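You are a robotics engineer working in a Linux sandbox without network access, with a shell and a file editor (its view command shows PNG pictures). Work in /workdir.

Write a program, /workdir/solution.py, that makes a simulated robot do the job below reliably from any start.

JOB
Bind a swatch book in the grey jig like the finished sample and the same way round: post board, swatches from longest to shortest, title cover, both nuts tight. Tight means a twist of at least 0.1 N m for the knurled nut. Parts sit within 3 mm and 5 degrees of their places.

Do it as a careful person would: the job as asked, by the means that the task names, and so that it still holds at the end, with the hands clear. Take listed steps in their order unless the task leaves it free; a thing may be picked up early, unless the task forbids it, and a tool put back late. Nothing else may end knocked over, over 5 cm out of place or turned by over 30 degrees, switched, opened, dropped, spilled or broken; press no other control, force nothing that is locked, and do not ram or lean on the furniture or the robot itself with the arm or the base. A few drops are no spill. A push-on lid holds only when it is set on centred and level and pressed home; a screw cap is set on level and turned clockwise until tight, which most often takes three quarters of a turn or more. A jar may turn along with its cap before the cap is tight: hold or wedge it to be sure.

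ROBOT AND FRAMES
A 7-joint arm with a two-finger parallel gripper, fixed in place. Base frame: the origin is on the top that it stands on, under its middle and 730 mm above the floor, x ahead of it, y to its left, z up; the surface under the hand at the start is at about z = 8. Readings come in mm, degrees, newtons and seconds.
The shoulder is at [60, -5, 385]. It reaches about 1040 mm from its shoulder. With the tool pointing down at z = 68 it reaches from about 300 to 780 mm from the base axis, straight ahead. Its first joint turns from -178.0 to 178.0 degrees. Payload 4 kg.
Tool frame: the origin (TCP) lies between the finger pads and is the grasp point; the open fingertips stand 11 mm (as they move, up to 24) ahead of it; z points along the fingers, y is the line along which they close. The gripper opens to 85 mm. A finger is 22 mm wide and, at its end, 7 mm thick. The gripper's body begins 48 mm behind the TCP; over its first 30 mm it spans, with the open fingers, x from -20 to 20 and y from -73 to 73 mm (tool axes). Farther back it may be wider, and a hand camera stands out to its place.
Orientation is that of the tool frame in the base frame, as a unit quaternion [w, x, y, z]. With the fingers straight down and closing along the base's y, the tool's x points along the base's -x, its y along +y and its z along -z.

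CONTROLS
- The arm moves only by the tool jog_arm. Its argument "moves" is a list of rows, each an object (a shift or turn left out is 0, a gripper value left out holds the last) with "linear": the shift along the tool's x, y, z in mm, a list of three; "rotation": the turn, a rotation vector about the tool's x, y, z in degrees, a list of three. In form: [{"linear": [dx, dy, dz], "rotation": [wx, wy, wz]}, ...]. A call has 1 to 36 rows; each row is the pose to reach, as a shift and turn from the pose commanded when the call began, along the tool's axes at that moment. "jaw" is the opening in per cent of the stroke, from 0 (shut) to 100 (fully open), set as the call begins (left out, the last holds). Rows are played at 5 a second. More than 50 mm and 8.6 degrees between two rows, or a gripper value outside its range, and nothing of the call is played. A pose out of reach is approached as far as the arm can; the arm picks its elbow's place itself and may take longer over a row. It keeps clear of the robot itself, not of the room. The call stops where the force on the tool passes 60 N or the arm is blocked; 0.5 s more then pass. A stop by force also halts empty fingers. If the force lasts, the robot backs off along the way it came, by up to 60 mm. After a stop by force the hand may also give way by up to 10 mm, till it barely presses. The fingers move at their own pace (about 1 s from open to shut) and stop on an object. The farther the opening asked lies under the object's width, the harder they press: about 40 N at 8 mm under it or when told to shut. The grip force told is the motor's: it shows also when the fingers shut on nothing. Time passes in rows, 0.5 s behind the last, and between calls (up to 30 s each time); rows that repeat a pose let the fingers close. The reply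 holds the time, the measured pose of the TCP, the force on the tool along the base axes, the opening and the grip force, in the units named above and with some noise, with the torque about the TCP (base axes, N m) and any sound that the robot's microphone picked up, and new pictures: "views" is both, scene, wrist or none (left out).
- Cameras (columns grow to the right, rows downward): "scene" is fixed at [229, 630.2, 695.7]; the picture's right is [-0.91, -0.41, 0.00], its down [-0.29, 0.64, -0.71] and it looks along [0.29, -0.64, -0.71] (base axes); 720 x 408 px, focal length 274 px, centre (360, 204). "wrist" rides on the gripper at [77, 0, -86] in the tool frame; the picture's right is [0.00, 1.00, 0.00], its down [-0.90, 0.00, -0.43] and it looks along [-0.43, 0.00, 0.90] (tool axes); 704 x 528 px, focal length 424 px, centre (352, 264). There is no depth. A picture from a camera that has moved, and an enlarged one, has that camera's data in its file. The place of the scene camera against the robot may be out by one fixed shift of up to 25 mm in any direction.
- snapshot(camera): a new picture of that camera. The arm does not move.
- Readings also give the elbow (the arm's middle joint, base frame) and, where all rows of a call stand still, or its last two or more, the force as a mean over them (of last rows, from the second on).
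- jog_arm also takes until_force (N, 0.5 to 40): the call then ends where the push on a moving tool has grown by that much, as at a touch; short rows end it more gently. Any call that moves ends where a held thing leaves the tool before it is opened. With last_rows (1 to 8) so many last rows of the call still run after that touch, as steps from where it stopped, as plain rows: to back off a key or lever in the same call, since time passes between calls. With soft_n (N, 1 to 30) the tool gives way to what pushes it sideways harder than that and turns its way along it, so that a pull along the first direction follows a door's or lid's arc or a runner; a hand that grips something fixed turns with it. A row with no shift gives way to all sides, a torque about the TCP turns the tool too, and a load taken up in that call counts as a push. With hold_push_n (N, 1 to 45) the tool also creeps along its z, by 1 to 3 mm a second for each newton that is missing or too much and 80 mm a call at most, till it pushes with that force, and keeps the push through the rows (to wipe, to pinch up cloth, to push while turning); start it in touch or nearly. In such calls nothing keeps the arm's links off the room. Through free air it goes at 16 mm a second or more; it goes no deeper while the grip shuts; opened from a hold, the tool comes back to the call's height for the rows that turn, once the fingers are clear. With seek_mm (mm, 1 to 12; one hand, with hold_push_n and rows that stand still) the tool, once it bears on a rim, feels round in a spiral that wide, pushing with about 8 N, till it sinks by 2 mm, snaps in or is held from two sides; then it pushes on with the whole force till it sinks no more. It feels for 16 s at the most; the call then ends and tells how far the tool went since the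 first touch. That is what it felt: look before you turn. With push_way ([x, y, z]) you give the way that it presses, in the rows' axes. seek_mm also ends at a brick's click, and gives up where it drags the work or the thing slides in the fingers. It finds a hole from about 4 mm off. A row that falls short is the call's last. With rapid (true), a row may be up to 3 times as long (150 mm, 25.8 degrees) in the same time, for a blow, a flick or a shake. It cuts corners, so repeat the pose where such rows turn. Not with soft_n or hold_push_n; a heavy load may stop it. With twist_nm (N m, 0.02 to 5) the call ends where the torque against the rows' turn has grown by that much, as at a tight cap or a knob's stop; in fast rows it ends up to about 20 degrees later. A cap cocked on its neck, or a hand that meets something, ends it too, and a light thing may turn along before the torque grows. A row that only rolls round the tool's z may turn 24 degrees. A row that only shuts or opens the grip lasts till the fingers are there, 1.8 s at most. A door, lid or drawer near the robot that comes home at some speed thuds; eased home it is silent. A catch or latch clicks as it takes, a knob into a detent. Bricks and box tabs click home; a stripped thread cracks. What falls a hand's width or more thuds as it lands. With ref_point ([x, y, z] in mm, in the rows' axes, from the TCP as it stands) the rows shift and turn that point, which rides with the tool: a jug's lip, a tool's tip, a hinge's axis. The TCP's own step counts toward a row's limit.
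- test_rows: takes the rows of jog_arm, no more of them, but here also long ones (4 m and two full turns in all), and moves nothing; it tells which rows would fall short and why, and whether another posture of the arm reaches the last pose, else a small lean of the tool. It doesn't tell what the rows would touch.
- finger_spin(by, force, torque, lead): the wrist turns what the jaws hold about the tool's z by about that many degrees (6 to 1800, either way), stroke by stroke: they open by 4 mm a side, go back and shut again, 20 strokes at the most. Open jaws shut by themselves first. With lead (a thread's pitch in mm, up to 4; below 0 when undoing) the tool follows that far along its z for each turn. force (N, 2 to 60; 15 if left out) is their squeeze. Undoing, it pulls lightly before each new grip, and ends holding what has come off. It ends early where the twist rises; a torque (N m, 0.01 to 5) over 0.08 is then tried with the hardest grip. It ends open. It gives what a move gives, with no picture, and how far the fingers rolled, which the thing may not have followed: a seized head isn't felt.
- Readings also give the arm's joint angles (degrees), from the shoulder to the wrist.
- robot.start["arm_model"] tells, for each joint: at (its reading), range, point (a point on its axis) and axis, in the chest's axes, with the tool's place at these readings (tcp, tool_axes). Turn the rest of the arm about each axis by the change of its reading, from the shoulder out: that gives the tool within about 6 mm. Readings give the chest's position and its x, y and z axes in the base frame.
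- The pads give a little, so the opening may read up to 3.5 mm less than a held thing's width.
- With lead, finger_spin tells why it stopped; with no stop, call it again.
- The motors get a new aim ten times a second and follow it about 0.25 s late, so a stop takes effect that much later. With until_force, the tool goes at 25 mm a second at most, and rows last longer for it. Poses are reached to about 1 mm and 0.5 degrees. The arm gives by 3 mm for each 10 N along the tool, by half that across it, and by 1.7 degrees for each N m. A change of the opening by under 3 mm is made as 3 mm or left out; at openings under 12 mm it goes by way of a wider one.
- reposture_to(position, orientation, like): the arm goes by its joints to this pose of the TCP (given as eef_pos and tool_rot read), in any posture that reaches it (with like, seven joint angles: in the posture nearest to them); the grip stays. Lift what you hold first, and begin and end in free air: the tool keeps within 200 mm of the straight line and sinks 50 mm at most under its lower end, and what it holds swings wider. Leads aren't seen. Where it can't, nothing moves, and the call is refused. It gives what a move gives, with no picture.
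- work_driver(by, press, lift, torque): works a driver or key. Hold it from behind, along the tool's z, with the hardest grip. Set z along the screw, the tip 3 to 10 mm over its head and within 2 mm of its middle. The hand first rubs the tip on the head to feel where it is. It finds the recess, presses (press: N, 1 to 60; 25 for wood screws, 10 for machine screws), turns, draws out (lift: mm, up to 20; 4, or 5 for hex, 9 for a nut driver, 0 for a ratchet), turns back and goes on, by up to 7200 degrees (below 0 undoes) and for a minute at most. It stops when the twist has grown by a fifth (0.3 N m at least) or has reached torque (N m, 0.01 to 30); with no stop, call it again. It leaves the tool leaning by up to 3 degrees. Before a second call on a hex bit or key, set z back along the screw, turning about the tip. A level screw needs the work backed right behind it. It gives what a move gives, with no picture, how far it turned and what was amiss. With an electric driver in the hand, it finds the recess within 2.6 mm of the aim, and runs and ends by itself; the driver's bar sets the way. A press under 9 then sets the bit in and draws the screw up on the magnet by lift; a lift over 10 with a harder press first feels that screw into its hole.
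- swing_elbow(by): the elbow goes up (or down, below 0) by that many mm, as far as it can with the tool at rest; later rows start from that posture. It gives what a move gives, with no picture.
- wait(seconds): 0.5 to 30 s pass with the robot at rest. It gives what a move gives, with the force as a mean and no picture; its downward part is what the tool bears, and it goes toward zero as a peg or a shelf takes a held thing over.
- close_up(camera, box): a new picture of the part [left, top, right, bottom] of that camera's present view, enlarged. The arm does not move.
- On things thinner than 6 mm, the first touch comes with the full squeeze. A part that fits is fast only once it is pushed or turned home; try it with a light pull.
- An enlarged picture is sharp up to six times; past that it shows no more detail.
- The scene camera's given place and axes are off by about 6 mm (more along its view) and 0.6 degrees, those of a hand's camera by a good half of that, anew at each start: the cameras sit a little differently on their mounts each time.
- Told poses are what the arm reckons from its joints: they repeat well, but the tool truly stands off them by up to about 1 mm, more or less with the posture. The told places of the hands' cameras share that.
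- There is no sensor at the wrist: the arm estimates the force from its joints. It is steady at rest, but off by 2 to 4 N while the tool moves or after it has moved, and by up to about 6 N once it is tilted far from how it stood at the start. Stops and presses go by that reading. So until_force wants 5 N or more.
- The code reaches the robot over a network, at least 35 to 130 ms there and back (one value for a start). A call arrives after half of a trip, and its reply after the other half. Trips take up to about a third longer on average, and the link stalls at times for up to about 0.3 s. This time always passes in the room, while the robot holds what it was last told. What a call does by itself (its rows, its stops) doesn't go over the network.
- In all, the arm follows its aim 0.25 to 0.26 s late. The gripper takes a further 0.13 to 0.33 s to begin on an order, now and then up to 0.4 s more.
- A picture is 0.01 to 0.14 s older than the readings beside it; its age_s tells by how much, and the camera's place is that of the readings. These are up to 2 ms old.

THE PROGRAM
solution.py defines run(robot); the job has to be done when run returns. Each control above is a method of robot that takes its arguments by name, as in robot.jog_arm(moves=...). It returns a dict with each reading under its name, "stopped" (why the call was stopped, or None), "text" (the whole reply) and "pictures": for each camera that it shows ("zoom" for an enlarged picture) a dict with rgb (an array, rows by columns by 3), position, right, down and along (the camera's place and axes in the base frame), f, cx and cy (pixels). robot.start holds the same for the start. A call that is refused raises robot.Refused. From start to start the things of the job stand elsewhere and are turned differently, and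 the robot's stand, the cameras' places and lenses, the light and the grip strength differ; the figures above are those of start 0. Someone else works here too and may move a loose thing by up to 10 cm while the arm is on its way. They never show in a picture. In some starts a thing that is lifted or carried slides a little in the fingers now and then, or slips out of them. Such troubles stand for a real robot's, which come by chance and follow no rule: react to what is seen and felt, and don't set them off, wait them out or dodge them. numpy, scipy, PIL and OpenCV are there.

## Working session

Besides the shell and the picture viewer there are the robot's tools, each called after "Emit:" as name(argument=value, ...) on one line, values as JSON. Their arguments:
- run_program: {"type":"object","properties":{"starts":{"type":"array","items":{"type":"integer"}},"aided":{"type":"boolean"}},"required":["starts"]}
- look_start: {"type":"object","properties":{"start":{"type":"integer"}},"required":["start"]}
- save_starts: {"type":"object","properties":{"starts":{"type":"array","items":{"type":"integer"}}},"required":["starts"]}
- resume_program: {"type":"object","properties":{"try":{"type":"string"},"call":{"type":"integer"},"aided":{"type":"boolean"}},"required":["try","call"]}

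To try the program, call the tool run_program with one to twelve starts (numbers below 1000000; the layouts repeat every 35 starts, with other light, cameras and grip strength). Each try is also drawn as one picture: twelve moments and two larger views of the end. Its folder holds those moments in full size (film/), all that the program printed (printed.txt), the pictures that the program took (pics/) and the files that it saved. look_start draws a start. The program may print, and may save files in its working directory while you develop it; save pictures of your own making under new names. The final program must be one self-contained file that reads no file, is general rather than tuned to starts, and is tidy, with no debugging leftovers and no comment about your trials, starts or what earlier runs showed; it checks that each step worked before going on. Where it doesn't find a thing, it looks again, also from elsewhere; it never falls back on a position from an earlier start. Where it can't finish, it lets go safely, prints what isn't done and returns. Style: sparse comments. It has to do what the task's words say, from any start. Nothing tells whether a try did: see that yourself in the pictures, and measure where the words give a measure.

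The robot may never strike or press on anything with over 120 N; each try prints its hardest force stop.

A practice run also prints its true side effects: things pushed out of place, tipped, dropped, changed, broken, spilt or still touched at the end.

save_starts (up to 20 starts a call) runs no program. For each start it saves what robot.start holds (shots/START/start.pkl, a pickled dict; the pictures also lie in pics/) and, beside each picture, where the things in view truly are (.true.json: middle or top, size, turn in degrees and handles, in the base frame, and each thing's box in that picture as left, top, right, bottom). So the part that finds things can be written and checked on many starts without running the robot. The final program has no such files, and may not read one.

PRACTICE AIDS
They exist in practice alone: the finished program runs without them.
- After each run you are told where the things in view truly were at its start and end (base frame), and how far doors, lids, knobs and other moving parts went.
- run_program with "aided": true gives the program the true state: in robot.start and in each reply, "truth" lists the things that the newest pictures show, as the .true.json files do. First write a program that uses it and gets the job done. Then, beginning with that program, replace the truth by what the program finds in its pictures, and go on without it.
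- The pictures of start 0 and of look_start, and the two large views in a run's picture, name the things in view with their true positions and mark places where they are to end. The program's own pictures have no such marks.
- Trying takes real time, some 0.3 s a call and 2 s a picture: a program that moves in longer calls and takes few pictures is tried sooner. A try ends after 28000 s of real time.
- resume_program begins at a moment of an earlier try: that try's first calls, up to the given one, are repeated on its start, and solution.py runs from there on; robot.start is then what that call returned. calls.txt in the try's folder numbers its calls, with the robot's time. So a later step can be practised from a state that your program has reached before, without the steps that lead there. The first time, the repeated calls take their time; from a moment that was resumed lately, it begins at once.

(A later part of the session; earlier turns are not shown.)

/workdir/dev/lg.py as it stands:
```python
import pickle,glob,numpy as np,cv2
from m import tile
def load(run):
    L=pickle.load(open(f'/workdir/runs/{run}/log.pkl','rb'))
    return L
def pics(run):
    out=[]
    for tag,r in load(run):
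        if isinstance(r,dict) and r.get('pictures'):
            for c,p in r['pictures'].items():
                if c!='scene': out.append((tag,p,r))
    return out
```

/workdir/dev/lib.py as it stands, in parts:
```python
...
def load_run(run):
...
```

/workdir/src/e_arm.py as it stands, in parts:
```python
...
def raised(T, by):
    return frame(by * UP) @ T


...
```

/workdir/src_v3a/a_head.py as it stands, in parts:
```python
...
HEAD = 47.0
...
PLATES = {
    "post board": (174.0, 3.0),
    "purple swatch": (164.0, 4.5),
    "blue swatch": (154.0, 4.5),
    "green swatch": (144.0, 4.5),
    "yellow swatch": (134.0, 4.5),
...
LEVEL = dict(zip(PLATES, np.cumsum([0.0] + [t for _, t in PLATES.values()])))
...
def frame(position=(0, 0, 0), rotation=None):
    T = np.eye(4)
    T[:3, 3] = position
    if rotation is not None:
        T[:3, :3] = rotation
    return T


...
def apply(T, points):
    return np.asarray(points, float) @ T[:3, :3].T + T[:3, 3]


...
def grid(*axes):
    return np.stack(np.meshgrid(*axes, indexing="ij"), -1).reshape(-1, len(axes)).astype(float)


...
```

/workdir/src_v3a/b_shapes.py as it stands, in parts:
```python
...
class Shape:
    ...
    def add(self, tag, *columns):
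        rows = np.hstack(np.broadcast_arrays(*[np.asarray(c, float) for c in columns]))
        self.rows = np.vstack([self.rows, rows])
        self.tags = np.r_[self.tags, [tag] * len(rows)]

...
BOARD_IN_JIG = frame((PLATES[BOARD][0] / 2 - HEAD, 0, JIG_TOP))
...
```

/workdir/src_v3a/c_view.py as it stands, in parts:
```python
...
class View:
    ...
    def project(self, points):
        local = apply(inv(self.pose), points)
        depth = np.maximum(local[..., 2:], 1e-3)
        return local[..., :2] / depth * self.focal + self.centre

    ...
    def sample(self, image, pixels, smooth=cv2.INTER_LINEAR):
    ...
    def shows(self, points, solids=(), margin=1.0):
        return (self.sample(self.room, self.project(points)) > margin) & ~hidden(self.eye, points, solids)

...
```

View /tmp/m.png

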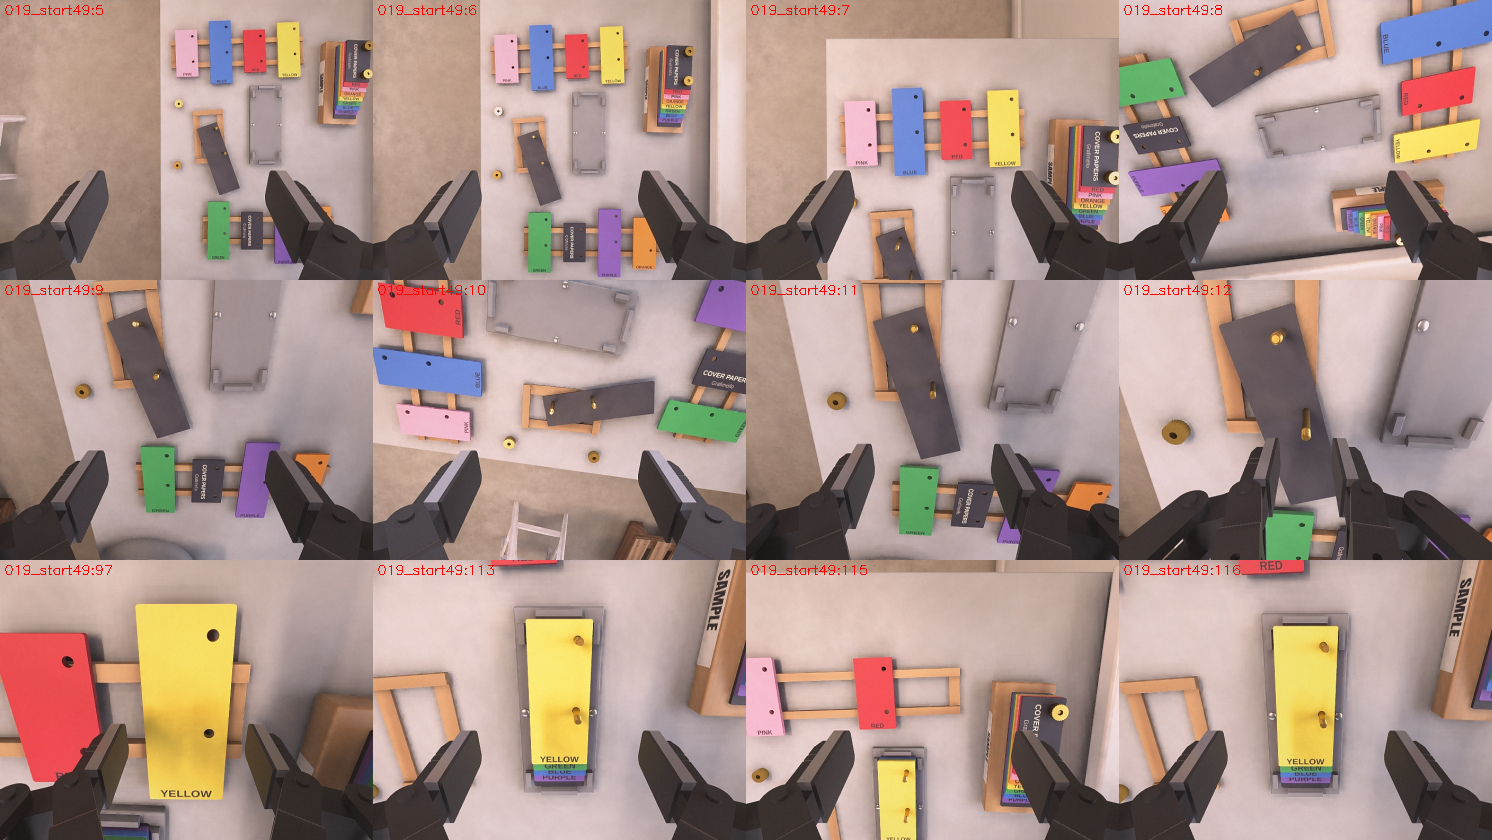

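```bash
cd /workdir/dev && cat > t_hue.py <<'EOF'
from lib import *
pose=lambda s:(lambda c: frame(c[:3],Rotation.from_euler('xyz',c[3:],degrees=True).as_matrix()))(np.array(s.split(),float))
rows=[];Z=[]
for d in sorted(glob.glob('/workdir/runs/01[4-9]_*')):
    run=os.path.basename(d)
    try: P,view,jig,sample,log=load_run(run)
    except Exception as e: continue
    n=0; seen=set()
    for l in log.splitlines():
        m=re.match(r'(\d+) ',l)
        if m: n=int(m.group(1))
        m=re.match(r'## seated (.*?) \[(.*?)\] (.*)',l)
        if m and float(m.group(3))>0.45: Z.append((float(m.group(2).split()[2]),run,m.group(1)))
        m=re.match(r'## (hover|seated) (yellow swatch|orange swatch) \[(.*?)\] (.*)',l)
        if m and float(m.group(4))>0.6 and m.group(1,2) not in seen:
            seen.add(m.group(1,2)); name=m.group(2); T=pose(m.group(3))
            if m.group(1)=='seated': T=raised(jig@BOARD_IN_JIG,LEVEL[name])@T
            v=view(n); L=PLATES[name][0]
            pts=apply(T,grid(np.linspace(HEAD-L+14,HEAD-5,12),[-24,-9,5,20],[4.5])); pts=pts[v.shows(pts)]; px=v.project(pts)
            c=[v.sample(k,px) for k in v.colours]; rgb=v.sample(v.rgb,px)
            rows.append((name[:3],run,np.percentile(c[0],[10,50,90]),np.median(c[1]),np.median(c[2]),np.median(rgb,0)))
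pickle.dump(rows,open('/tmp/hue.pkl','wb'))
np.set_printoptions(precision=0)
for k in('yel','ora'):
    R=sorted([r for r in rows if r[0]==k],key=lambda r:r[2][1]); print(k,len(R))
    for r in R[:7]+R[len(R)//2:len(R)//2+2]+R[-9:]: print('  ',r[1],r[2],round(r[3],2),round(r[4],2),r[5])
Z.sort(); print(len(Z),Z[:8],np.percentile([z[0] for z in Z],[1,5,50,95,99]))
EOF
python3 t_hue.py
```

```text
yel 112
   016_start18 [50. 52. 57.] 0.65 1.33 [240. 209.  88.]
   018_start36 [50. 52. 55.] 0.66 1.34 [212. 182.  72.]
   014_start7 [51. 52. 56.] 0.66 1.19 [212. 184.  68.]
   019_start44 [52. 54. 55.] 0.66 1.28 [231. 202.  77.]
   014_start5 [51. 54. 58.] 0.67 1.19 [226. 187.  66.]
   019_start43 [53. 54. 55.] 0.64 1.24 [254. 226.  91.]
   019_start42 [52. 55. 60.] 0.64 1.27 [236. 208.  83.]
   018_start24 [60. 60. 61.] 0.27 1.06 [254. 252. 186.]
   016_start20 [54. 60. 61.] 0.52 1.08 [252. 241. 115.]
   016_start23 [56. 65. 66.] 0.42 1.05 [241. 231. 131.]
   018_start35 [60. 65. 66.] 0.5 1.16 [240. 229. 110.]
   018_start37 [59. 65. 66.] 0.51 1.18 [229. 208.  97.]
   017_start21 [62. 65. 66.] 0.48 1.17 [220. 205. 107.]
   019_start46 [65. 66. 68.] 0.34 1.05 [231. 229. 153.]
   016_start23 [65. 68. 69.] 0.44 1.14 [237. 226. 118.]
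   017_start27 [66. 68. 69.] 0.45 1.19 [132. 127.  67.]
   018_start27 [63. 68. 69.] 0.46 1.19 [141. 136.  71.]
   015_start10 [65. 69. 73.] 0.21 1.09 [239. 227. 172.]
ora 110
   018_start36 [29. 30. 32.] 0.72 1.31 [234. 145.  67.]
   018_start34 [30. 31. 33.] 0.73 1.22 [241. 137.  58.]
   019_start44 [30. 31. 33.] 0.75 1.24 [234. 146.  61.]
   019_start43 [30. 32. 33.] 0.69 1.17 [237. 154.  74.]
   014_start2 [31. 33. 34.] 0.68 1.24 [233. 159.  77.]
   016_start22 [32. 33. 34.] 0.67 1.25 [255. 155.  73.]
   017_start29 [32. 33. 34.] 0.65 1.12 [246. 159.  79.]
   014_start13 [31. 38. 39.] 0.56 1.04 [201. 149.  83.]
   017_start32 [37. 38. 39.] 0.62 1.13 [216. 163.  88.]
   014_start7 [43. 50. 52.] 0.35 1.02 [239. 221. 153.]
   015_start10 [30. 51. 52.] 0.35 1.0 [232. 206. 140.]
   016_start19 [44. 51. 56.] 0.51 1.09 [255. 216. 115.]
   014_start10 [31. 53. 54.] 0.35 1.15 [236. 209. 142.]
   014_start10 [37. 53. 54.] 0.3 1.05 [232. 205. 149.]
   015_start10 [37. 53. 54.] 0.31 1.06 [235. 208. 150.]
   016_start19 [40. 53. 57.] 0.46 1.07 [255. 220. 125.]
   017_start28 [55. 57. 59.] 0.29 1.04 [246. 223. 163.]
   019_start49 [55. 63. 64.] 0.51 1.16 [243. 224. 107.]
521 [(-3.72, '019_start49', 'pink swatch'), (-3.69, '019_start49', 'red swatch'), (-3.66, '019_start49', 'title cover'), (-2.49, '019_start49', 'orange swatch'), (-1.31, '018_start34', 'title cover'), (-1.05, '019_start48', 'title cover'), (-1.03, '016_start22', 'title cover'), (-1.0, '018_start26', 'title cover')] [-1. -0.  0.  1.  5.]
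```

```bash
cd /workdir/dev && cat > t_tail.py <<'EOF'
from lib import *
pose=lambda s:(lambda c: frame(c[:3],Rotation.from_euler('xyz',c[3:],degrees=True).as_matrix()))(np.array(s.split(),float))
def runs_on(view, T, L, th):
    strips = [apply(T, grid(HEAD - L + side * np.arange(2.0, 9), np.linspace(-24, 24, 17), [th])) for side in (1, -1)]
    inner, outer = (view.sample(view.rgb, view.project(p[view.shows(p)])) for p in strips)
    if min(len(inner), len(outer)) < 30: return None
    a, b = (np.percentile(c, 75, axis=0) for c in (inner, outer))
    return norm(a - b) / (a.max() + 20), np.ptp(a) / a.max()
A=[];B=[]
for d in sorted(glob.glob('/workdir/runs/01[4-9]_*')):
    run=os.path.basename(d)
    try: P,view,jig,sample,log=load_run(run)
    except Exception as e: continue
    n=0; seen=set()
    for l in log.splitlines():
        m=re.match(r'(\d+) ',l)
        if m: n=int(m.group(1))
        m=re.match(r'## (hover|seated) (\w+ swatch) \[(.*?)\] (.*)',l)
        if m and float(m.group(4))>0.6 and m.group(1,2) not in seen:
            seen.add(m.group(1,2)); name=m.group(2); T=pose(m.group(3))
            if m.group(1)=='seated': T=raised(jig@BOARD_IN_JIG,LEVEL[name])@T
            L=PLATES[name][0]
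            for k,v in [(n,view(n))]+([(k,view(k)) for k in sorted(P)[1:3]] if m.group(1)=='hover' and name[0] in 'yo' else []):
                a=runs_on(v,T,L,4.5); b=runs_on(v,T,L-10,4.5)
                if a: A.append((round(a[0],2),round(a[1],2),run,k,name[:3],m.group(1)))
                if b and name[0]=='y': B.append((round(b[0],2),round(b[1],2),run,k,m.group(1)))
A.sort(); B.sort()
print(len(A)); [print(*a) for a in A[:22]]
print(len(B),np.percentile([b[0] for b in B],[5,25,50,75,90,95])); [print(*a) for a in B[-8:]]
EOF
python3 t_tail.py
```

```text
938
0.0 0.0 016_start19 166 pin hover
0.01 0.03 014_start7 120 pin hover
0.01 0.06 017_start24 160 pin hover
0.01 0.06 018_start24 159 pin hover
0.02 0.06 014_start10 120 pin hover
0.02 0.06 015_start10 120 pin hover
0.05 0.07 017_start32 202 pin hover
0.05 0.61 019_start49 116 ora seated
0.06 0.1 016_start15 187 pin hover
0.06 0.12 014_start4 120 pin hover
0.06 0.12 015_start4 120 pin hover
0.07 0.09 017_start15 186 pin hover
0.08 0.11 019_start46 122 pin hover
0.09 0.14 017_start17 149 pin hover
0.09 0.16 019_start42 142 pin hover
0.09 0.17 014_start9 132 pin hover
0.09 0.34 015_start10 118 ora seated
0.1 0.14 017_start31 157 pin hover
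0.1 0.15 014_start6 120 pin hover
0.1 0.16 016_start17 138 pin hover
0.1 0.17 019_start47 123 pin hover
0.1 0.19 016_start22 204 pin hover
224 [0.   0.01 0.02 0.03 0.06 0.07]
0.08 0.63 017_start29 136 seated
0.08 0.63 019_start45 99 seated
0.08 0.64 019_start49 113 seated
0.09 0.2 014_start10 5 hover
0.09 0.52 014_start11 102 seated
0.09 0.62 019_start43 101 seated
0.1 0.61 019_start47 102 seated
0.11 0.62 017_start20 132 seated
```

```bash
cd /workdir && cp -r src src_v3b && cd dev && cat > t_letter.py <<'EOF'
from lib import *
pose=lambda s:(lambda c: frame(c[:3],Rotation.from_euler('xyz',c[3:],degrees=True).as_matrix()))(np.array(s.split(),float))
def con(view,T,xs,ys):
    p=apply(T,grid(xs,ys,[3])); p=p[view.shows(p)]
    if len(p)<100: return None
    l=view.sample(view.signal[...,0],view.project(p)); a,b=np.percentile(l,[20,90]); return round((b-a)/(a+20),2)
A=[];B=[];C=[]
for d in sorted(glob.glob('/workdir/runs/01[4-9]_*')):
    run=os.path.basename(d)
    try: P,view,jig,sample,log=load_run(run)
    except Exception as e: continue
    n=0; first=True
    for l in log.splitlines():
        m=re.match(r'(\d+) ',l)
        if m: n=int(m.group(1))
        m=re.match(r'## hover title cover \[(.*?)\] (.*)',l)
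        if m and float(m.group(2))>0.6:
            T=pose(m.group(1)); v=view(n)
            a=con(v,T,np.arange(-35,36.),np.arange(-2,22.)); b=con(v,T,np.arange(-24,25.),np.arange(-24,-6.))
            if a is not None: A.append((a,run,n))
            if b is not None: B.append((b,run,n))
            if first:
                for k in sorted(P)[1:6]:
                    a=con(view(k),T,np.arange(-35,36.),np.arange(-2,22.))
                    if a is not None: C.append((a,run,k))
            first=False
for X in (A,B,C): X.sort(); print(len(X),X[:4],X[len(X)//2],X[-4:])
EOF
python3 t_letter.py
```

```text
90 [(np.float64(0.76), '016_start19', 262), (np.float64(0.82), '017_start24', 211), (np.float64(0.82), '018_start26', 266), (np.float64(0.83), '017_start26', 199)] (np.float64(1.13), '014_start4', 183) [(np.float64(1.3), '014_start10', 157), (np.float64(1.31), '018_start38', 213), (np.float64(1.31), '019_start43', 159), (np.float64(1.34), '019_start49', 155)]
90 [(np.float64(0.02), '014_start4', 157), (np.float64(0.02), '014_start5', 163), (np.float64(0.02), '014_start9', 180), (np.float64(0.02), '015_start4', 157)] (np.float64(0.05), '018_start27', 214) [(np.float64(0.15), '014_start1', 159), (np.float64(0.15), '015_start1', 159), (np.float64(0.16), '014_start10', 157), (np.float64(0.16), '015_start10', 157)]
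191 [(np.float64(0.5), '014_start5', 10), (np.float64(0.58), '016_start22', 7), (np.float64(0.59), '017_start30', 7), (np.float64(0.6), '018_start24', 9)] (np.float64(0.95), '017_start21', 4) [(np.float64(1.26), '017_start29', 10), (np.float64(1.28), '019_start49', 9), (np.float64(1.28), '019_start49', 10), (np.float64(1.31), '019_start43', 8)]
```

```bash
cd /workdir; wc -l src/*; cat src/a_head.py src/b_shapes.py src/c_view.py
```

```text
  187 src/a_head.py
  169 src/b_shapes.py
  245 src/c_view.py
  326 src/d_find.py
  160 src/e_arm.py
  219 src/f_bench.py
  652 src/g_job.py
 1958 total
"""Binds the swatch book: post board into the jig, swatches, title cover, two nuts.

Lengths are in mm and angles in degrees. A flat part's frame lies on its underside, midway
between its holes or posts, with x towards the bound end (the head). A nut's frame lies in its
middle, with z along its hole. A grip is the tool's pose in the frame of the thing held.
"""
from contextlib import suppress

import cv2
import numpy as np
from numpy.linalg import inv, norm
from scipy.spatial.transform import Rotation

WIDTH = 54.0
HEAD = 47.0
PINS = np.array([[31.0, -15.0], [-31.0, -15.0]])
HOLE_R = 3.2
POST_R = 3.0
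POST_TOP = 46.0
NUT_R = 9.68
NUT_H = 11.0
REST_TOP = 8.0
JIG_TOP = 8.0
SAMPLE_BASE = 25.0

# Length and thickness, in the order of binding.
PLATES = {
    "post board": (174.0, 3.0),
    "purple swatch": (164.0, 4.5),
    "blue swatch": (154.0, 4.5),
    "green swatch": (144.0, 4.5),
    "yellow swatch": (134.0, 4.5),
    "orange swatch": (124.0, 4.5),
    "pink swatch": (114.0, 4.5),
    "red swatch": (104.0, 4.5),
    "title cover": (94.0, 3.0),
}
BOARD, *SWATCHES, COVER = PLATES
LEVEL = dict(zip(PLATES, np.cumsum([0.0] + [t for _, t in PLATES.values()])))
BOOK_TOP = LEVEL[COVER] + PLATES[COVER][1]
# Hue, its spread, and the least saturation that is left in full sun.
COLOURS = {
    "purple swatch": (-88, 25, 0.2),
    "blue swatch": (-143, 22, 0.25),
    "green swatch": (134, 28, 0.2),
    "yellow swatch": (65, 22, 0.0),
    "orange swatch": (45, 22, 0.12),
    "pink swatch": (-35, 30, 0.0),
    "red swatch": (-3, 15, 0.35),
}
UP = np.array([0.0, 0.0, 1.0])


class Trouble(Exception):
    """A step did not work."""


# ---------------------------------------------------------------- geometry

def turn(axis, degrees):
    return Rotation.from_euler(axis, degrees, degrees=True).as_matrix()


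def frame(position=(0, 0, 0), rotation=None):
    T = np.eye(4)
    T[:3, 3] = position
    if rotation is not None:
        T[:3, :3] = rotation
    return T


def flat(x, y, z, yaw):
    return frame((x, y, z), turn("z", yaw))


def apply(T, points):
    return np.asarray(points, float) @ T[:3, :3].T + T[:3, 3]


def nudged(T, step):
    """T shifted and turned (radians) along its own axes."""
    return T @ frame(step[:3], Rotation.from_rotvec(step[3:]).as_matrix())


def offset(A, B):
    """The step that takes A to B."""
    D = inv(A) @ B
    return np.r_[D[:3, 3], Rotation.from_matrix(D[:3, :3]).as_rotvec()]


def apart(A, B):
    step = offset(A, B)
    return norm(step[:3]), np.degrees(norm(step[3:]))


def yaw_of(T):
    return np.degrees(np.arctan2(T[1, 0], T[0, 0]))


def tilt_of(T):
    return np.degrees(np.arccos(min(1.0, abs(T[2, 2]))))


def levelled(T, z):
    return flat(*T[:2, 3], z, yaw_of(T))


def wrap(degrees):
    return (degrees + 180.0) % 360.0 - 180.0


def unit(v):
    v = np.asarray(v, float)
    return v / (norm(v, axis=-1, keepdims=True) + 1e-12)


def grid(*axes):
    return np.stack(np.meshgrid(*axes, indexing="ij"), -1).reshape(-1, len(axes)).astype(float)


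def ring(radius, count):
    a = np.arange(count) * 2 * np.pi / count
    return radius * np.c_[np.cos(a), np.sin(a), np.zeros(count)]


def cheapest(options, surcharge):
    """The best of the (cost, thing) options, once the slow, never negative surcharge is added."""
    best = (np.inf, None)
    for cost, thing in sorted(options, key=lambda option: option[0]):
        if cost >= best[0]:
            break
        cost += surcharge(thing)
        best = (cost, thing) if cost < best[0] else best
    return best


def tip_ahead(opening):
    """How far the fingertips stand ahead of the TCP."""
    return np.sqrt(57.0 ** 2 - (opening / 2 - 6) ** 2) - 33.0


def finger_boxes(opening):
    """Boxes in the tool frame that enclose the finger on the +y side."""
    y, z = opening / 2, tip_ahead(opening)
    return [((-11, y, z - 38), (11, y + 7.5, z)),
            ((-11, y + 5, z - 38), (11, y + 16, z - 12)),
            ((-18, y + 2, z - 62), (18, y + 25, z - 38)),
            ((-19, y - 3, z - 85), (19, y + 30, z - 55)),
            ((-14, y + 20, z - 95), (14, y + 45, z - 48)),
            ((-14, y + 20, z - 100), (14, 85, z - 62))]


def hand_points(opening):
    """Points on the lower side of the fingers, the gripper's body and the camera."""
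    boxes = [(low, high, 4.0) for low, high in finger_boxes(opening)[:2]]
    boxes += [(low, high, 8.0) for low, high in finger_boxes(opening)[2:4]]
    boxes += [((-20, 0, -78), (20, opening / 2 + 30, -48), 8.0), ((-62, 0, -130), (45, 45, -80), 14.0),
              ((60, 0, -125), (105, 20, -82), 14.0)]
    points = np.vstack([grid(*[np.linspace(a, b, int((b - a) / step) + 2) for a, b in zip(low[:2], high[:2])],
                             np.linspace(high[2] - 3 * step, high[2], 3)) for low, high, step in boxes])
    return np.vstack([points, points * (1, -1, 1)])


def clearance(points, solids):
    """The least distance from the points to the boxes, each given as (frame, low, high)."""
    least = 1e3
    for T, low, high in solids:
        local = apply(inv(T), points)
        gap = np.maximum(np.asarray(low) - local, local - high)
        least = min(least, (norm(np.maximum(gap, 0), axis=1) + np.minimum(gap.max(1), 0)).min())
    return least


def hidden(eye, points, solids):
    """Which points lie behind one of the boxes."""
    out = np.zeros(len(points), bool)
    for T, low, high in solids:
        back = inv(T)
        start = apply(back, points)
        way = apply(back, eye) - start
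        way[abs(way) < 1e-9] = 1e-9
        a, b = (np.asarray(low) - start) / way, (np.asarray(high) - start) / way
        enter, leave = np.minimum(a, b).max(1), np.maximum(a, b).min(1)
        out |= (leave > enter) & (leave > 0) & (enter < 1)
    return out


# ---------------------------------------------------------------- shapes

class Shape:
    """A rigid thing's edges: sample points, each with its tangent and its two faces.

    A face is given as its normal times its extent away from the edge.
    """

    def __init__(self):
        self.rows = np.zeros((0, 12))
        self.tags = np.zeros(0, "U8")
        self.rods = []
        self.boxes = []

    def add(self, tag, *columns):
        rows = np.hstack(np.broadcast_arrays(*[np.asarray(c, float) for c in columns]))
        self.rows = np.vstack([self.rows, rows])
        self.tags = np.r_[self.tags, [tag] * len(rows)]

    def line(self, tag, a, b, face, other, step=3.0, inset=2.5):
        a, b = np.array(a, float), np.array(b, float)
        length = norm(b - a)
        t = np.linspace(inset, length - inset, max(2, int(length / step))) / length
        self.add(tag, a + t[:, None] * (b - a), unit(b - a), face, other)

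    def circle(self, tag, centre, radius, count, face, other):
        """Faces are given as (outward, upward) parts."""
        out = ring(1.0, count)
        self.add(tag, np.asarray(centre) + radius * out, np.cross(UP, out),
                 face[0] * out + face[1] * UP, other[0] * out + other[1] * UP)

    def slab(self, x0, x1, half, z0, z1, tag=None):
        sides = [("head", (x1, -half), (x1, half), (1, 0, 0), 2.0),
                 ("tail", (x0, -half), (x0, half), (-1, 0, 0), 2.0),
                 ("left", (x0, half), (x1, half), (0, 1, 0), 3.0),
                 ("right", (x0, -half), (x1, -half), (0, -1, 0), 3.0)]
        for name, a, b, out, step in sides:
            for z, face in ((z1, 40 * UP), (z0, -40 * UP)):
                self.line(tag or name, (*a, z), (*b, z), face, (z1 - z0) * np.array(out), step)
        self.boxes.append(((x0 + 0.3, 0.3 - half, z0 + 0.3), (x1 - 0.3, half - 0.3, z1 - 0.3)))

    def posts(self, foot):
        for x, y in PINS:
            self.rods.append(((x, y), POST_R, foot + 2, POST_TOP - 2.5))
            self.circle("post", (x, y, POST_TOP - 1.8), POST_R, 24, (0.43, 0.25), (0.5, 0))
            self.circle("post", (x, y, POST_TOP), 2.0, 16, (0, 4), (0.43, 0.25))

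    def solids(self, T):
        return [(T, low, high) for low, high in self.boxes]

    def rod_solids(self, T, margin=1.0):
        return [(T, (x - r - margin, y - r - margin, z0 - 2), (x + r + margin, y + r + margin, z1 + 3))
                for (x, y), r, z0, z1 in self.rods]

    def seen_from(self, eye, focal):
        """Points, tangents, weights and tags of the edges that show from eye."""
        points, tangents = self.rows[:, :3], self.rows[:, 3:6]
        ray = eye - points
        scale = focal / (ray ** 2).sum(1)
        widths = np.c_[(ray * self.rows[:, 6:9]).sum(1), (ray * self.rows[:, 9:]).sum(1)] * scale[:, None]
        narrow, wide = widths.min(1), widths.max(1)
        # An edge is blurred by the next one where the face between them is a few pixels wide.
        weight = np.where(narrow <= 0, np.where(wide > 2.5, 1.0, 0.4) * (wide > 0), 0.5 * (narrow > 3.0))
        tags = self.tags
        behind = hidden(eye, points, self.rod_solids(np.eye(4)))
        weight[behind & (tags != "post") & (tags != "rim") & (tags != "hole")] = 0
        for centre, radius, z0, z1 in self.rods:
            way = eye[:2] - centre
            if norm(way) < 2 * radius:
                continue
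            count = int(min(14, (z1 - z0) * norm(way) * focal / norm(eye - (*centre, z1)) ** 2 / 2))
            for side in (1, -1):
                angle = np.arctan2(way[1], way[0]) + side * np.arccos(radius / norm(way))
                foot = np.asarray(centre) + radius * np.array([np.cos(angle), np.sin(angle)])
                points = np.vstack([points, np.c_[np.tile(foot, (count, 1)), np.linspace(z0, z1, count)]])
                tangents = np.vstack([tangents, np.tile(UP, (count, 1))])
                weight = np.r_[weight, np.ones(count)]
                tags = np.r_[tags, np.full(count, "post")]
        keep = weight > 0
        keep[keep] = ~hidden(eye, points[keep], self.solids(np.eye(4)))
        return points[keep], tangents[keep], weight[keep], tags[keep]


def plate_shape(name):
    length, thickness = PLATES[name]
    shape = Shape()
    shape.slab(HEAD - length, HEAD, WIDTH / 2, 0, thickness)
    if name == BOARD:
        shape.posts(thickness)
    else:
        for x, y in PINS:
            shape.circle("hole", (x, y, thickness), HOLE_R, 16, (0, 10), (0, -1))
    return shape


def book_shape(top):
    """The book as far as it is stacked, up to and including the plate named."""
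    shape = Shape()
    for name, (length, thickness) in PLATES.items():
        shape.slab(HEAD - length, HEAD, WIDTH / 2, LEVEL[name], LEVEL[name] + thickness,
                   None if name == top else "below")
        if name == top:
            shape.posts(LEVEL[name] + thickness)
            return shape


def nut_shape():
    shape = Shape()
    for side in (1, -1):
        shape.circle("rim", (0, 0, side * NUT_H / 2), NUT_R, 48, (0, 6 * side), (NUT_H, 0))
        shape.circle("hole", (0, 0, side * NUT_H / 2), HOLE_R, 32, (0, 6 * side), (0, 0))
    shape.rods.append(((0, 0), NUT_R + 0.2, 1 - NUT_H / 2, NUT_H / 2 - 1))
    return shape


def posts_shape(top):
    shape = Shape()
    shape.posts(LEVEL[top] + PLATES[top][1])
    return shape


def jig_shape():
    """The jig's frame lies on the table under its middle."""
    shape = Shape()
    shape.slab(-98, 98, 39.3, 0, JIG_TOP, "plate")
    stops = [(flat(0, 0, 0, yaw), 87.2, 20.0) for yaw in (0, 180)]
    stops += [(flat(x, 0, 0, yaw), 27.3, 9.0) for x in (-75.8, 75.8) for yaw in (90, -90)]
    for T, inner, half in stops:
        section = np.array([(inner, JIG_TOP), (inner, 10.6), (inner + 3.2, 14.8),
                            (inner + 8.4, 14.8), (inner + 8.4, JIG_TOP)])
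        sides = np.diff(section, axis=0)
        faces = np.c_[-sides[:, 1], np.zeros(4), sides[:, 0]]
        stop = Shape()
        for k in (1, 2, 3):
            x, z = section[k]
            stop.line("stop", (x, -half, z), (x, half, z), faces[k - 1], faces[k], 2.0, 1.0)
        for y in (-half, half):
            for k in (1, 2):
                a, b = section[k], section[k + 1]
                stop.line("stop", (a[0], y, a[1]), (b[0], y, b[1]), 18 * unit(faces[k]),
                          (0, 6 * np.sign(y), 0), 1.5, 1.0)
        shape.add("stop", apply(T, stop.rows[:, :3]),
                  *[stop.rows[:, k:k + 3] @ T[:3, :3].T for k in (3, 6, 9)])
        corners = apply(T, [(inner + 3.5, 0.3 - half, JIG_TOP), (inner + 8.1, half - 0.3, 14.5)])
        shape.boxes.append((corners.min(0), corners.max(0)))
    return shape


SHAPES = {name: plate_shape(name) for name in PLATES}
BOOKS = {name: book_shape(name) for name in PLATES}
POSTS = {name: posts_shape(name) for name in PLATES}
NUT = nut_shape()
JIG = jig_shape()
BOARD_IN_JIG = frame((PLATES[BOARD][0] / 2 - HEAD, 0, JIG_TOP))
TABLE = (np.eye(4), (-2e3, -2e3, -100), (2e3, 2e3, 0))


def nut_solid(T):
    return T, (-10, -10, -NUT_H / 2), (10, 10, NUT_H / 2)


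def sample_solids(T):
    """The sample's frame is that of its post board."""
    return [(T, (-143, -45, -SAMPLE_BASE), (63, 45, 1)),
            (T, (-130, -30, 0), (50, 30, 22)),
            (T, (-92, -30, 0), (50, 30, BOOK_TOP + 1)),
            (T, (-44, -28, 0), (44, -2, BOOK_TOP + NUT_H + 2))]


# ---------------------------------------------------------------- pictures and edge fitting

def camera_frame(picture):
    u, _, vt = np.linalg.svd(np.column_stack([picture[k] for k in ("right", "down", "along")]))
    return frame(picture["position"], u @ vt)


class Camera:
    """Where the hand's camera sits: as told in the tool frame, and the correction to that."""

    def __init__(self, told):
        self.told = told
        self.correction = np.eye(4)
        self.calibrated = False


class View:
    def __init__(self, picture, opening, camera):
        self.camera = camera
        self.opening = opening
        self.told = camera_frame(picture)
        self.focal = float(picture["f"])
        self.centre = np.array([picture["cx"], picture["cy"]]) - 0.5
        self.rgb = np.asarray(picture["rgb"], np.float32)[..., :3]
        r, g, b = np.moveaxis(self.rgb, 2, 0)
        self.signal = np.dstack([(r + g + b) / 3, r - g, (r + g) / 2 - b])
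        smooth = cv2.blur(self.signal, (1, 3))
        self.noise = max(0.8, float(np.median(norm(np.diff(smooth[::3], axis=1), axis=2))))
        self.mask_fingers()
        self.colours = self.measure_colours()

    @property
    def pose(self):
        return self.told @ self.camera.correction

    @property
    def tool(self):
        return self.told @ inv(self.camera.told)

    @property
    def eye(self):
        return self.pose[:3, 3]

    def project(self, points):
        local = apply(inv(self.pose), points)
        depth = np.maximum(local[..., 2:], 1e-3)
        return local[..., :2] / depth * self.focal + self.centre

    def silhouette(self, solids, margin=0.0):
        covered = np.zeros(self.rgb.shape[:2], np.uint8)
        for T, low, high in solids:
            corners = apply(T, grid(*zip(np.array(low) - margin, np.array(high) + margin)))
            if apply(inv(self.pose), corners)[:, 2].min() > 1:
                hull = cv2.convexHull(np.clip(self.project(corners), -3e4, 3e4).astype(np.int32))
                cv2.fillConvexPoly(covered, hull, 1)
        return covered

    def clear_of(self, solids):
        return ((self.room > 1) & (self.silhouette(solids) == 0)).astype(np.float32)

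    def mask_fingers(self):
        fingers = [(self.tool @ flat(0, 0, 0, yaw), *box) for box in finger_boxes(self.opening) for yaw in (0, 180)]
        blocked = self.silhouette(fingers, 1.0 if self.camera.calibrated else 5.0)
        blocked[:2] = blocked[-2:] = blocked[:, :2] = blocked[:, -2:] = 1
        self.room = cv2.distanceTransform(1 - blocked, cv2.DIST_L2, 3)

    def sample(self, image, pixels, smooth=cv2.INTER_LINEAR):
        pixels = np.clip(pixels, -100, 5000).astype(np.float32)
        shape = pixels.shape[:-1]
        if pixels.size == 0:
            return np.zeros(shape + image.shape[2:], np.float32)
        if pixels.ndim != 3:
            pixels = pixels.reshape(1, -1, 2)
        return cv2.remap(image, pixels, None, smooth).reshape(shape + image.shape[2:])

    def shows(self, points, solids=(), margin=1.0):
        return (self.sample(self.room, self.project(points)) > margin) & ~hidden(self.eye, points, solids)

    def measure_colours(self):
        """Hue, saturation and brightness, measured against the table's grey."""
        pixels = self.rgb[::4, ::4][self.room[::4, ::4] > 0]
        high, mean = pixels.max(1), pixels.mean(1) + 1
        grey = (high - pixels.min(1) < 0.25 * mean) & (high < 250)
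        white, level = np.ones(3), 200.0
        if grey.sum() > 50:
            grey &= mean >= np.median(mean[grey])
            white, level = np.median(pixels[grey] / mean[grey, None], 0), np.median(mean[grey])
        # Burnt-out pixels have to stay white.
        c = np.minimum(cv2.GaussianBlur(self.rgb, (0, 0), 0.7) / white, 255 / white.max()).astype(np.float32)
        high = c.max(2) + 1e-3
        hue = np.degrees(np.arctan2(0.866 * (c[..., 1] - c[..., 2]), c[..., 0] - c[..., 1:].mean(2)))
        return hue, (high - c.min(2)) / high, high / np.float32(level)


def ramp(x, low, high):
    return np.clip((x - low) / (high - low), 0, 1).astype(np.float32)


def likeness(colours, name):
    """How well each pixel's colour suits the thing named, from 0 to 1."""
    hue, saturation, value = colours
    if name in (BOARD, COVER):
        return ramp(value, 0.95, 0.7) * ramp(saturation, 0.45, 0.3)
    if name == "jig":
        return ramp(saturation, 0.2, 0.1) * ramp(value, 0.35, 0.5)
    if name in ("brass", "wood"):
        least = 0.3 if name == "brass" else 0.15
        return ramp(abs(wrap(hue - 42)), 30, 18) * ramp(saturation, least, least + 0.12)
    centre, spread, least = COLOURS[name]
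    match = ramp(abs(wrap(hue - centre)), spread + 12, spread - 5)
    if least:
        return match * ramp(saturation, 0.6 * least, 1.2 * least)
    if name == "pink swatch":
        match *= ramp(saturation, 0.5, 0.35)
    pale = ramp(saturation, 0.12, 0.06)
    return np.maximum(match * (1 - pale), 0.8 * pale * ramp(value, 0.8, 0.95))


class Edges:
    """The picture's edges near where a shape at T would have its own."""

    def __init__(self, view, shape, T, reach, solids=()):
        local, tangents, weight, tags = shape.seen_from(apply(inv(T), view.eye), view.focal)
        points = apply(T, local)
        keep = view.shows(points, solids, 2.5)
        local, points, self.weight, self.tags = local[keep], points[keep], weight[keep], tags[keep]
        self.view, self.local = view, local
        self.pixels = view.project(points)
        along = unit(view.project(points + 0.1 * tangents[keep] @ T[:3, :3].T) - self.pixels)
        self.normals = along[:, ::-1] * (-1, 1)
        steps = np.arange(-reach - 1.5, reach + 1.51, 0.5)
        line = self.pixels[:, None] + steps[:, None] * self.normals[:, None]
        profile = sum(view.sample(view.signal, line + k * along[:, None], cv2.INTER_CUBIC)
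                      for k in (-1, 0, 1)) / 3
        slope = norm(profile[:, 2:] - profile[:, :-2], axis=2)
        a, b, c = slope[:, :-2], slope[:, 1:-1], slope[:, 2:]
        peak = (b >= a) & (b > c) & (view.sample(view.room, line[:, 2:-2]) > 1.5)
        shift = steps[2:-2] + 0.25 * np.clip((a - c) / np.minimum(a - 2 * b + c, -1e-6), -1, 1)
        strength = peak * b ** 2 / (b ** 2 + (3.5 * view.noise) ** 2)
        strength *= (b / (b.max(1, initial=0, keepdims=True) + 1e-6)) ** 0.5
        best = np.argsort(-strength, axis=1)[:, :4]
        self.shift = np.take_along_axis(shift, best, 1)
        self.strength = np.take_along_axis(strength, best, 1)

    def misses(self, T):
        moved = self.view.project(apply(T, self.local)) - self.pixels
        return self.shift - (moved * self.normals).sum(1)[:, None]

    def equations(self, T, spread):
        """Weights, wanted pixel shifts, and their slopes for steps of the thing and of the camera."""
        misses = self.misses(T)
        pull = self.strength * np.exp(-0.5 * (misses / spread) ** 2)
        total = pull.sum(1)
        wanted = (pull * misses).sum(1) / (total + 1e-9)
        relative = inv(self.view.pose) @ T
        seen = apply(relative, self.local)
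        depth = seen[:, 2:]
        slope = np.c_[self.normals, -(self.normals * seen[:, :2]).sum(1, keepdims=True) / depth]
        slope *= self.view.focal / depth
        own = slope @ relative[:3, :3]
        weight = self.weight * total / (total + 0.15) / (0.5 + spread ** 2)
        return (weight, wanted, np.c_[own, np.cross(self.local, own)],
                -np.c_[slope, np.cross(seen, slope)])

    def support(self, T, within):
        return (self.strength * (abs(self.misses(T)) < within)).max(1, initial=0)


def firmness(shift, angle):
    """Prior weights from the standard deviations of shifts (mm) and turns (degrees)."""
    return 1 / np.r_[np.broadcast_to(shift, 3), np.radians(np.broadcast_to(angle, 3))] ** 2


def spreads(first):
    return np.geomspace(first, 0.6, max(2, int(np.ceil(np.log(first / 0.6) / np.log(1.6))) + 1))


class Fit:
    """The pose at which a shape's edges best agree with the views, starting from guess."""

    def __init__(self, shape, guess, views, prior, error=3.0, solids=(), anchor=None):
        anchor = guess if anchor is None else anchor
        T = guess
        scales = [v.focal / max(norm(v.eye - T[:3, 3]), 50) for v in views]
        for spread in spreads(max(0.8, error * max(scales))):
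            own = [max(0.6, spread * s / max(scales)) for s in scales]
            edges = [Edges(v, shape, T, 2 * s + 0.5, solids) for v, s in zip(views, own)]
            for _ in range(4):
                matrix, vector = np.diag(prior), prior * offset(T, anchor)
                for e, s in zip(edges, own):
                    weight, wanted, slopes, _ = e.equations(T, s)
                    matrix += slopes.T @ (slopes * weight[:, None])
                    vector += slopes.T @ (weight * wanted)
                T = nudged(T, np.linalg.solve(matrix, vector))
        self.pose = T
        self.hits = np.concatenate([e.support(T, max(0.9, 0.3 * s)) for e, s in zip(edges, scales)])
        self.tags = np.concatenate([e.tags for e in edges])
        self.weight = np.concatenate([e.weight for e in edges])

    def count(self, *tags):
        return int(np.isin(self.tags, tags).sum()) if tags else len(self.tags)

    def score(self, *tags):
        """The share of the edges named (or of all) that the pictures bear out."""
        weight = self.weight * (np.isin(self.tags, tags) if tags else 1)
        return float((weight * self.hits).sum() / (weight.sum() + 2))


def calibrate(camera, sightings, solids):
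    """Adjusts the camera's correction so that the sightings (name, view, pose) of resting plates agree.

    Returns the share of their edges that then fit.
    """
    views = list(dict.fromkeys(view for _, view, _ in sightings))
    poses = {name: flat(*T[:2, 3], REST_TOP, yaw_of(T)) for name, _, T in sightings}
    names, anchors, told = list(poses), dict(poses), [v.told for v in views]
    prior = np.concatenate([firmness((4, 4, 5), 0.5)] + [firmness((30, 30, 0.25), (0.3, 0.15, 20))] * len(names)
                           + [firmness(0.15, 0.03)] * len(views))
    edges = [Edges(view, SHAPES[name], T, 1.5, solids) for name, view, T in sightings]
    for spread in [*spreads(25.0), 0.6]:
        if spread < 1:
            edges = [Edges(view, SHAPES[name], poses[name], 2 * spread + 0.5, solids) for name, view, _ in sightings]
        for _ in range(3):
            back = [offset(camera.correction, np.eye(4))] + [offset(poses[n], anchors[n]) for n in names]
            back += [offset(v.told, T) for v, T in zip(views, told)]
            matrix, vector = np.diag(prior), prior * np.concatenate(back)
            for (name, view, _), e in zip(sightings, edges):
                weight, wanted, own, eye = e.equations(poses[name], spread)
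                slopes = np.c_[eye, own, eye]
                blocks = (0, 1 + names.index(name), 1 + len(names) + views.index(view))
                index = np.concatenate([np.arange(6 * k, 6 * k + 6) for k in blocks])
                matrix[np.ix_(index, index)] += slopes.T @ (slopes * weight[:, None])
                vector[index] += slopes.T @ (weight * wanted)
            steps = np.linalg.solve(matrix, vector).reshape(-1, 6)
            camera.correction = nudged(camera.correction, steps[0])
            for name, step in zip(names, steps[1:]):
                poses[name] = nudged(poses[name], step)
            for view, step in zip(views, steps[1 + len(names):]):
                view.told = nudged(view.told, step)
    agreement = np.concatenate([e.support(poses[s[0]], 0.9) for s, e in zip(sightings, edges)]).mean()
    for view, T in zip(views, told):
        view.told = T
    return float(agreement)
```

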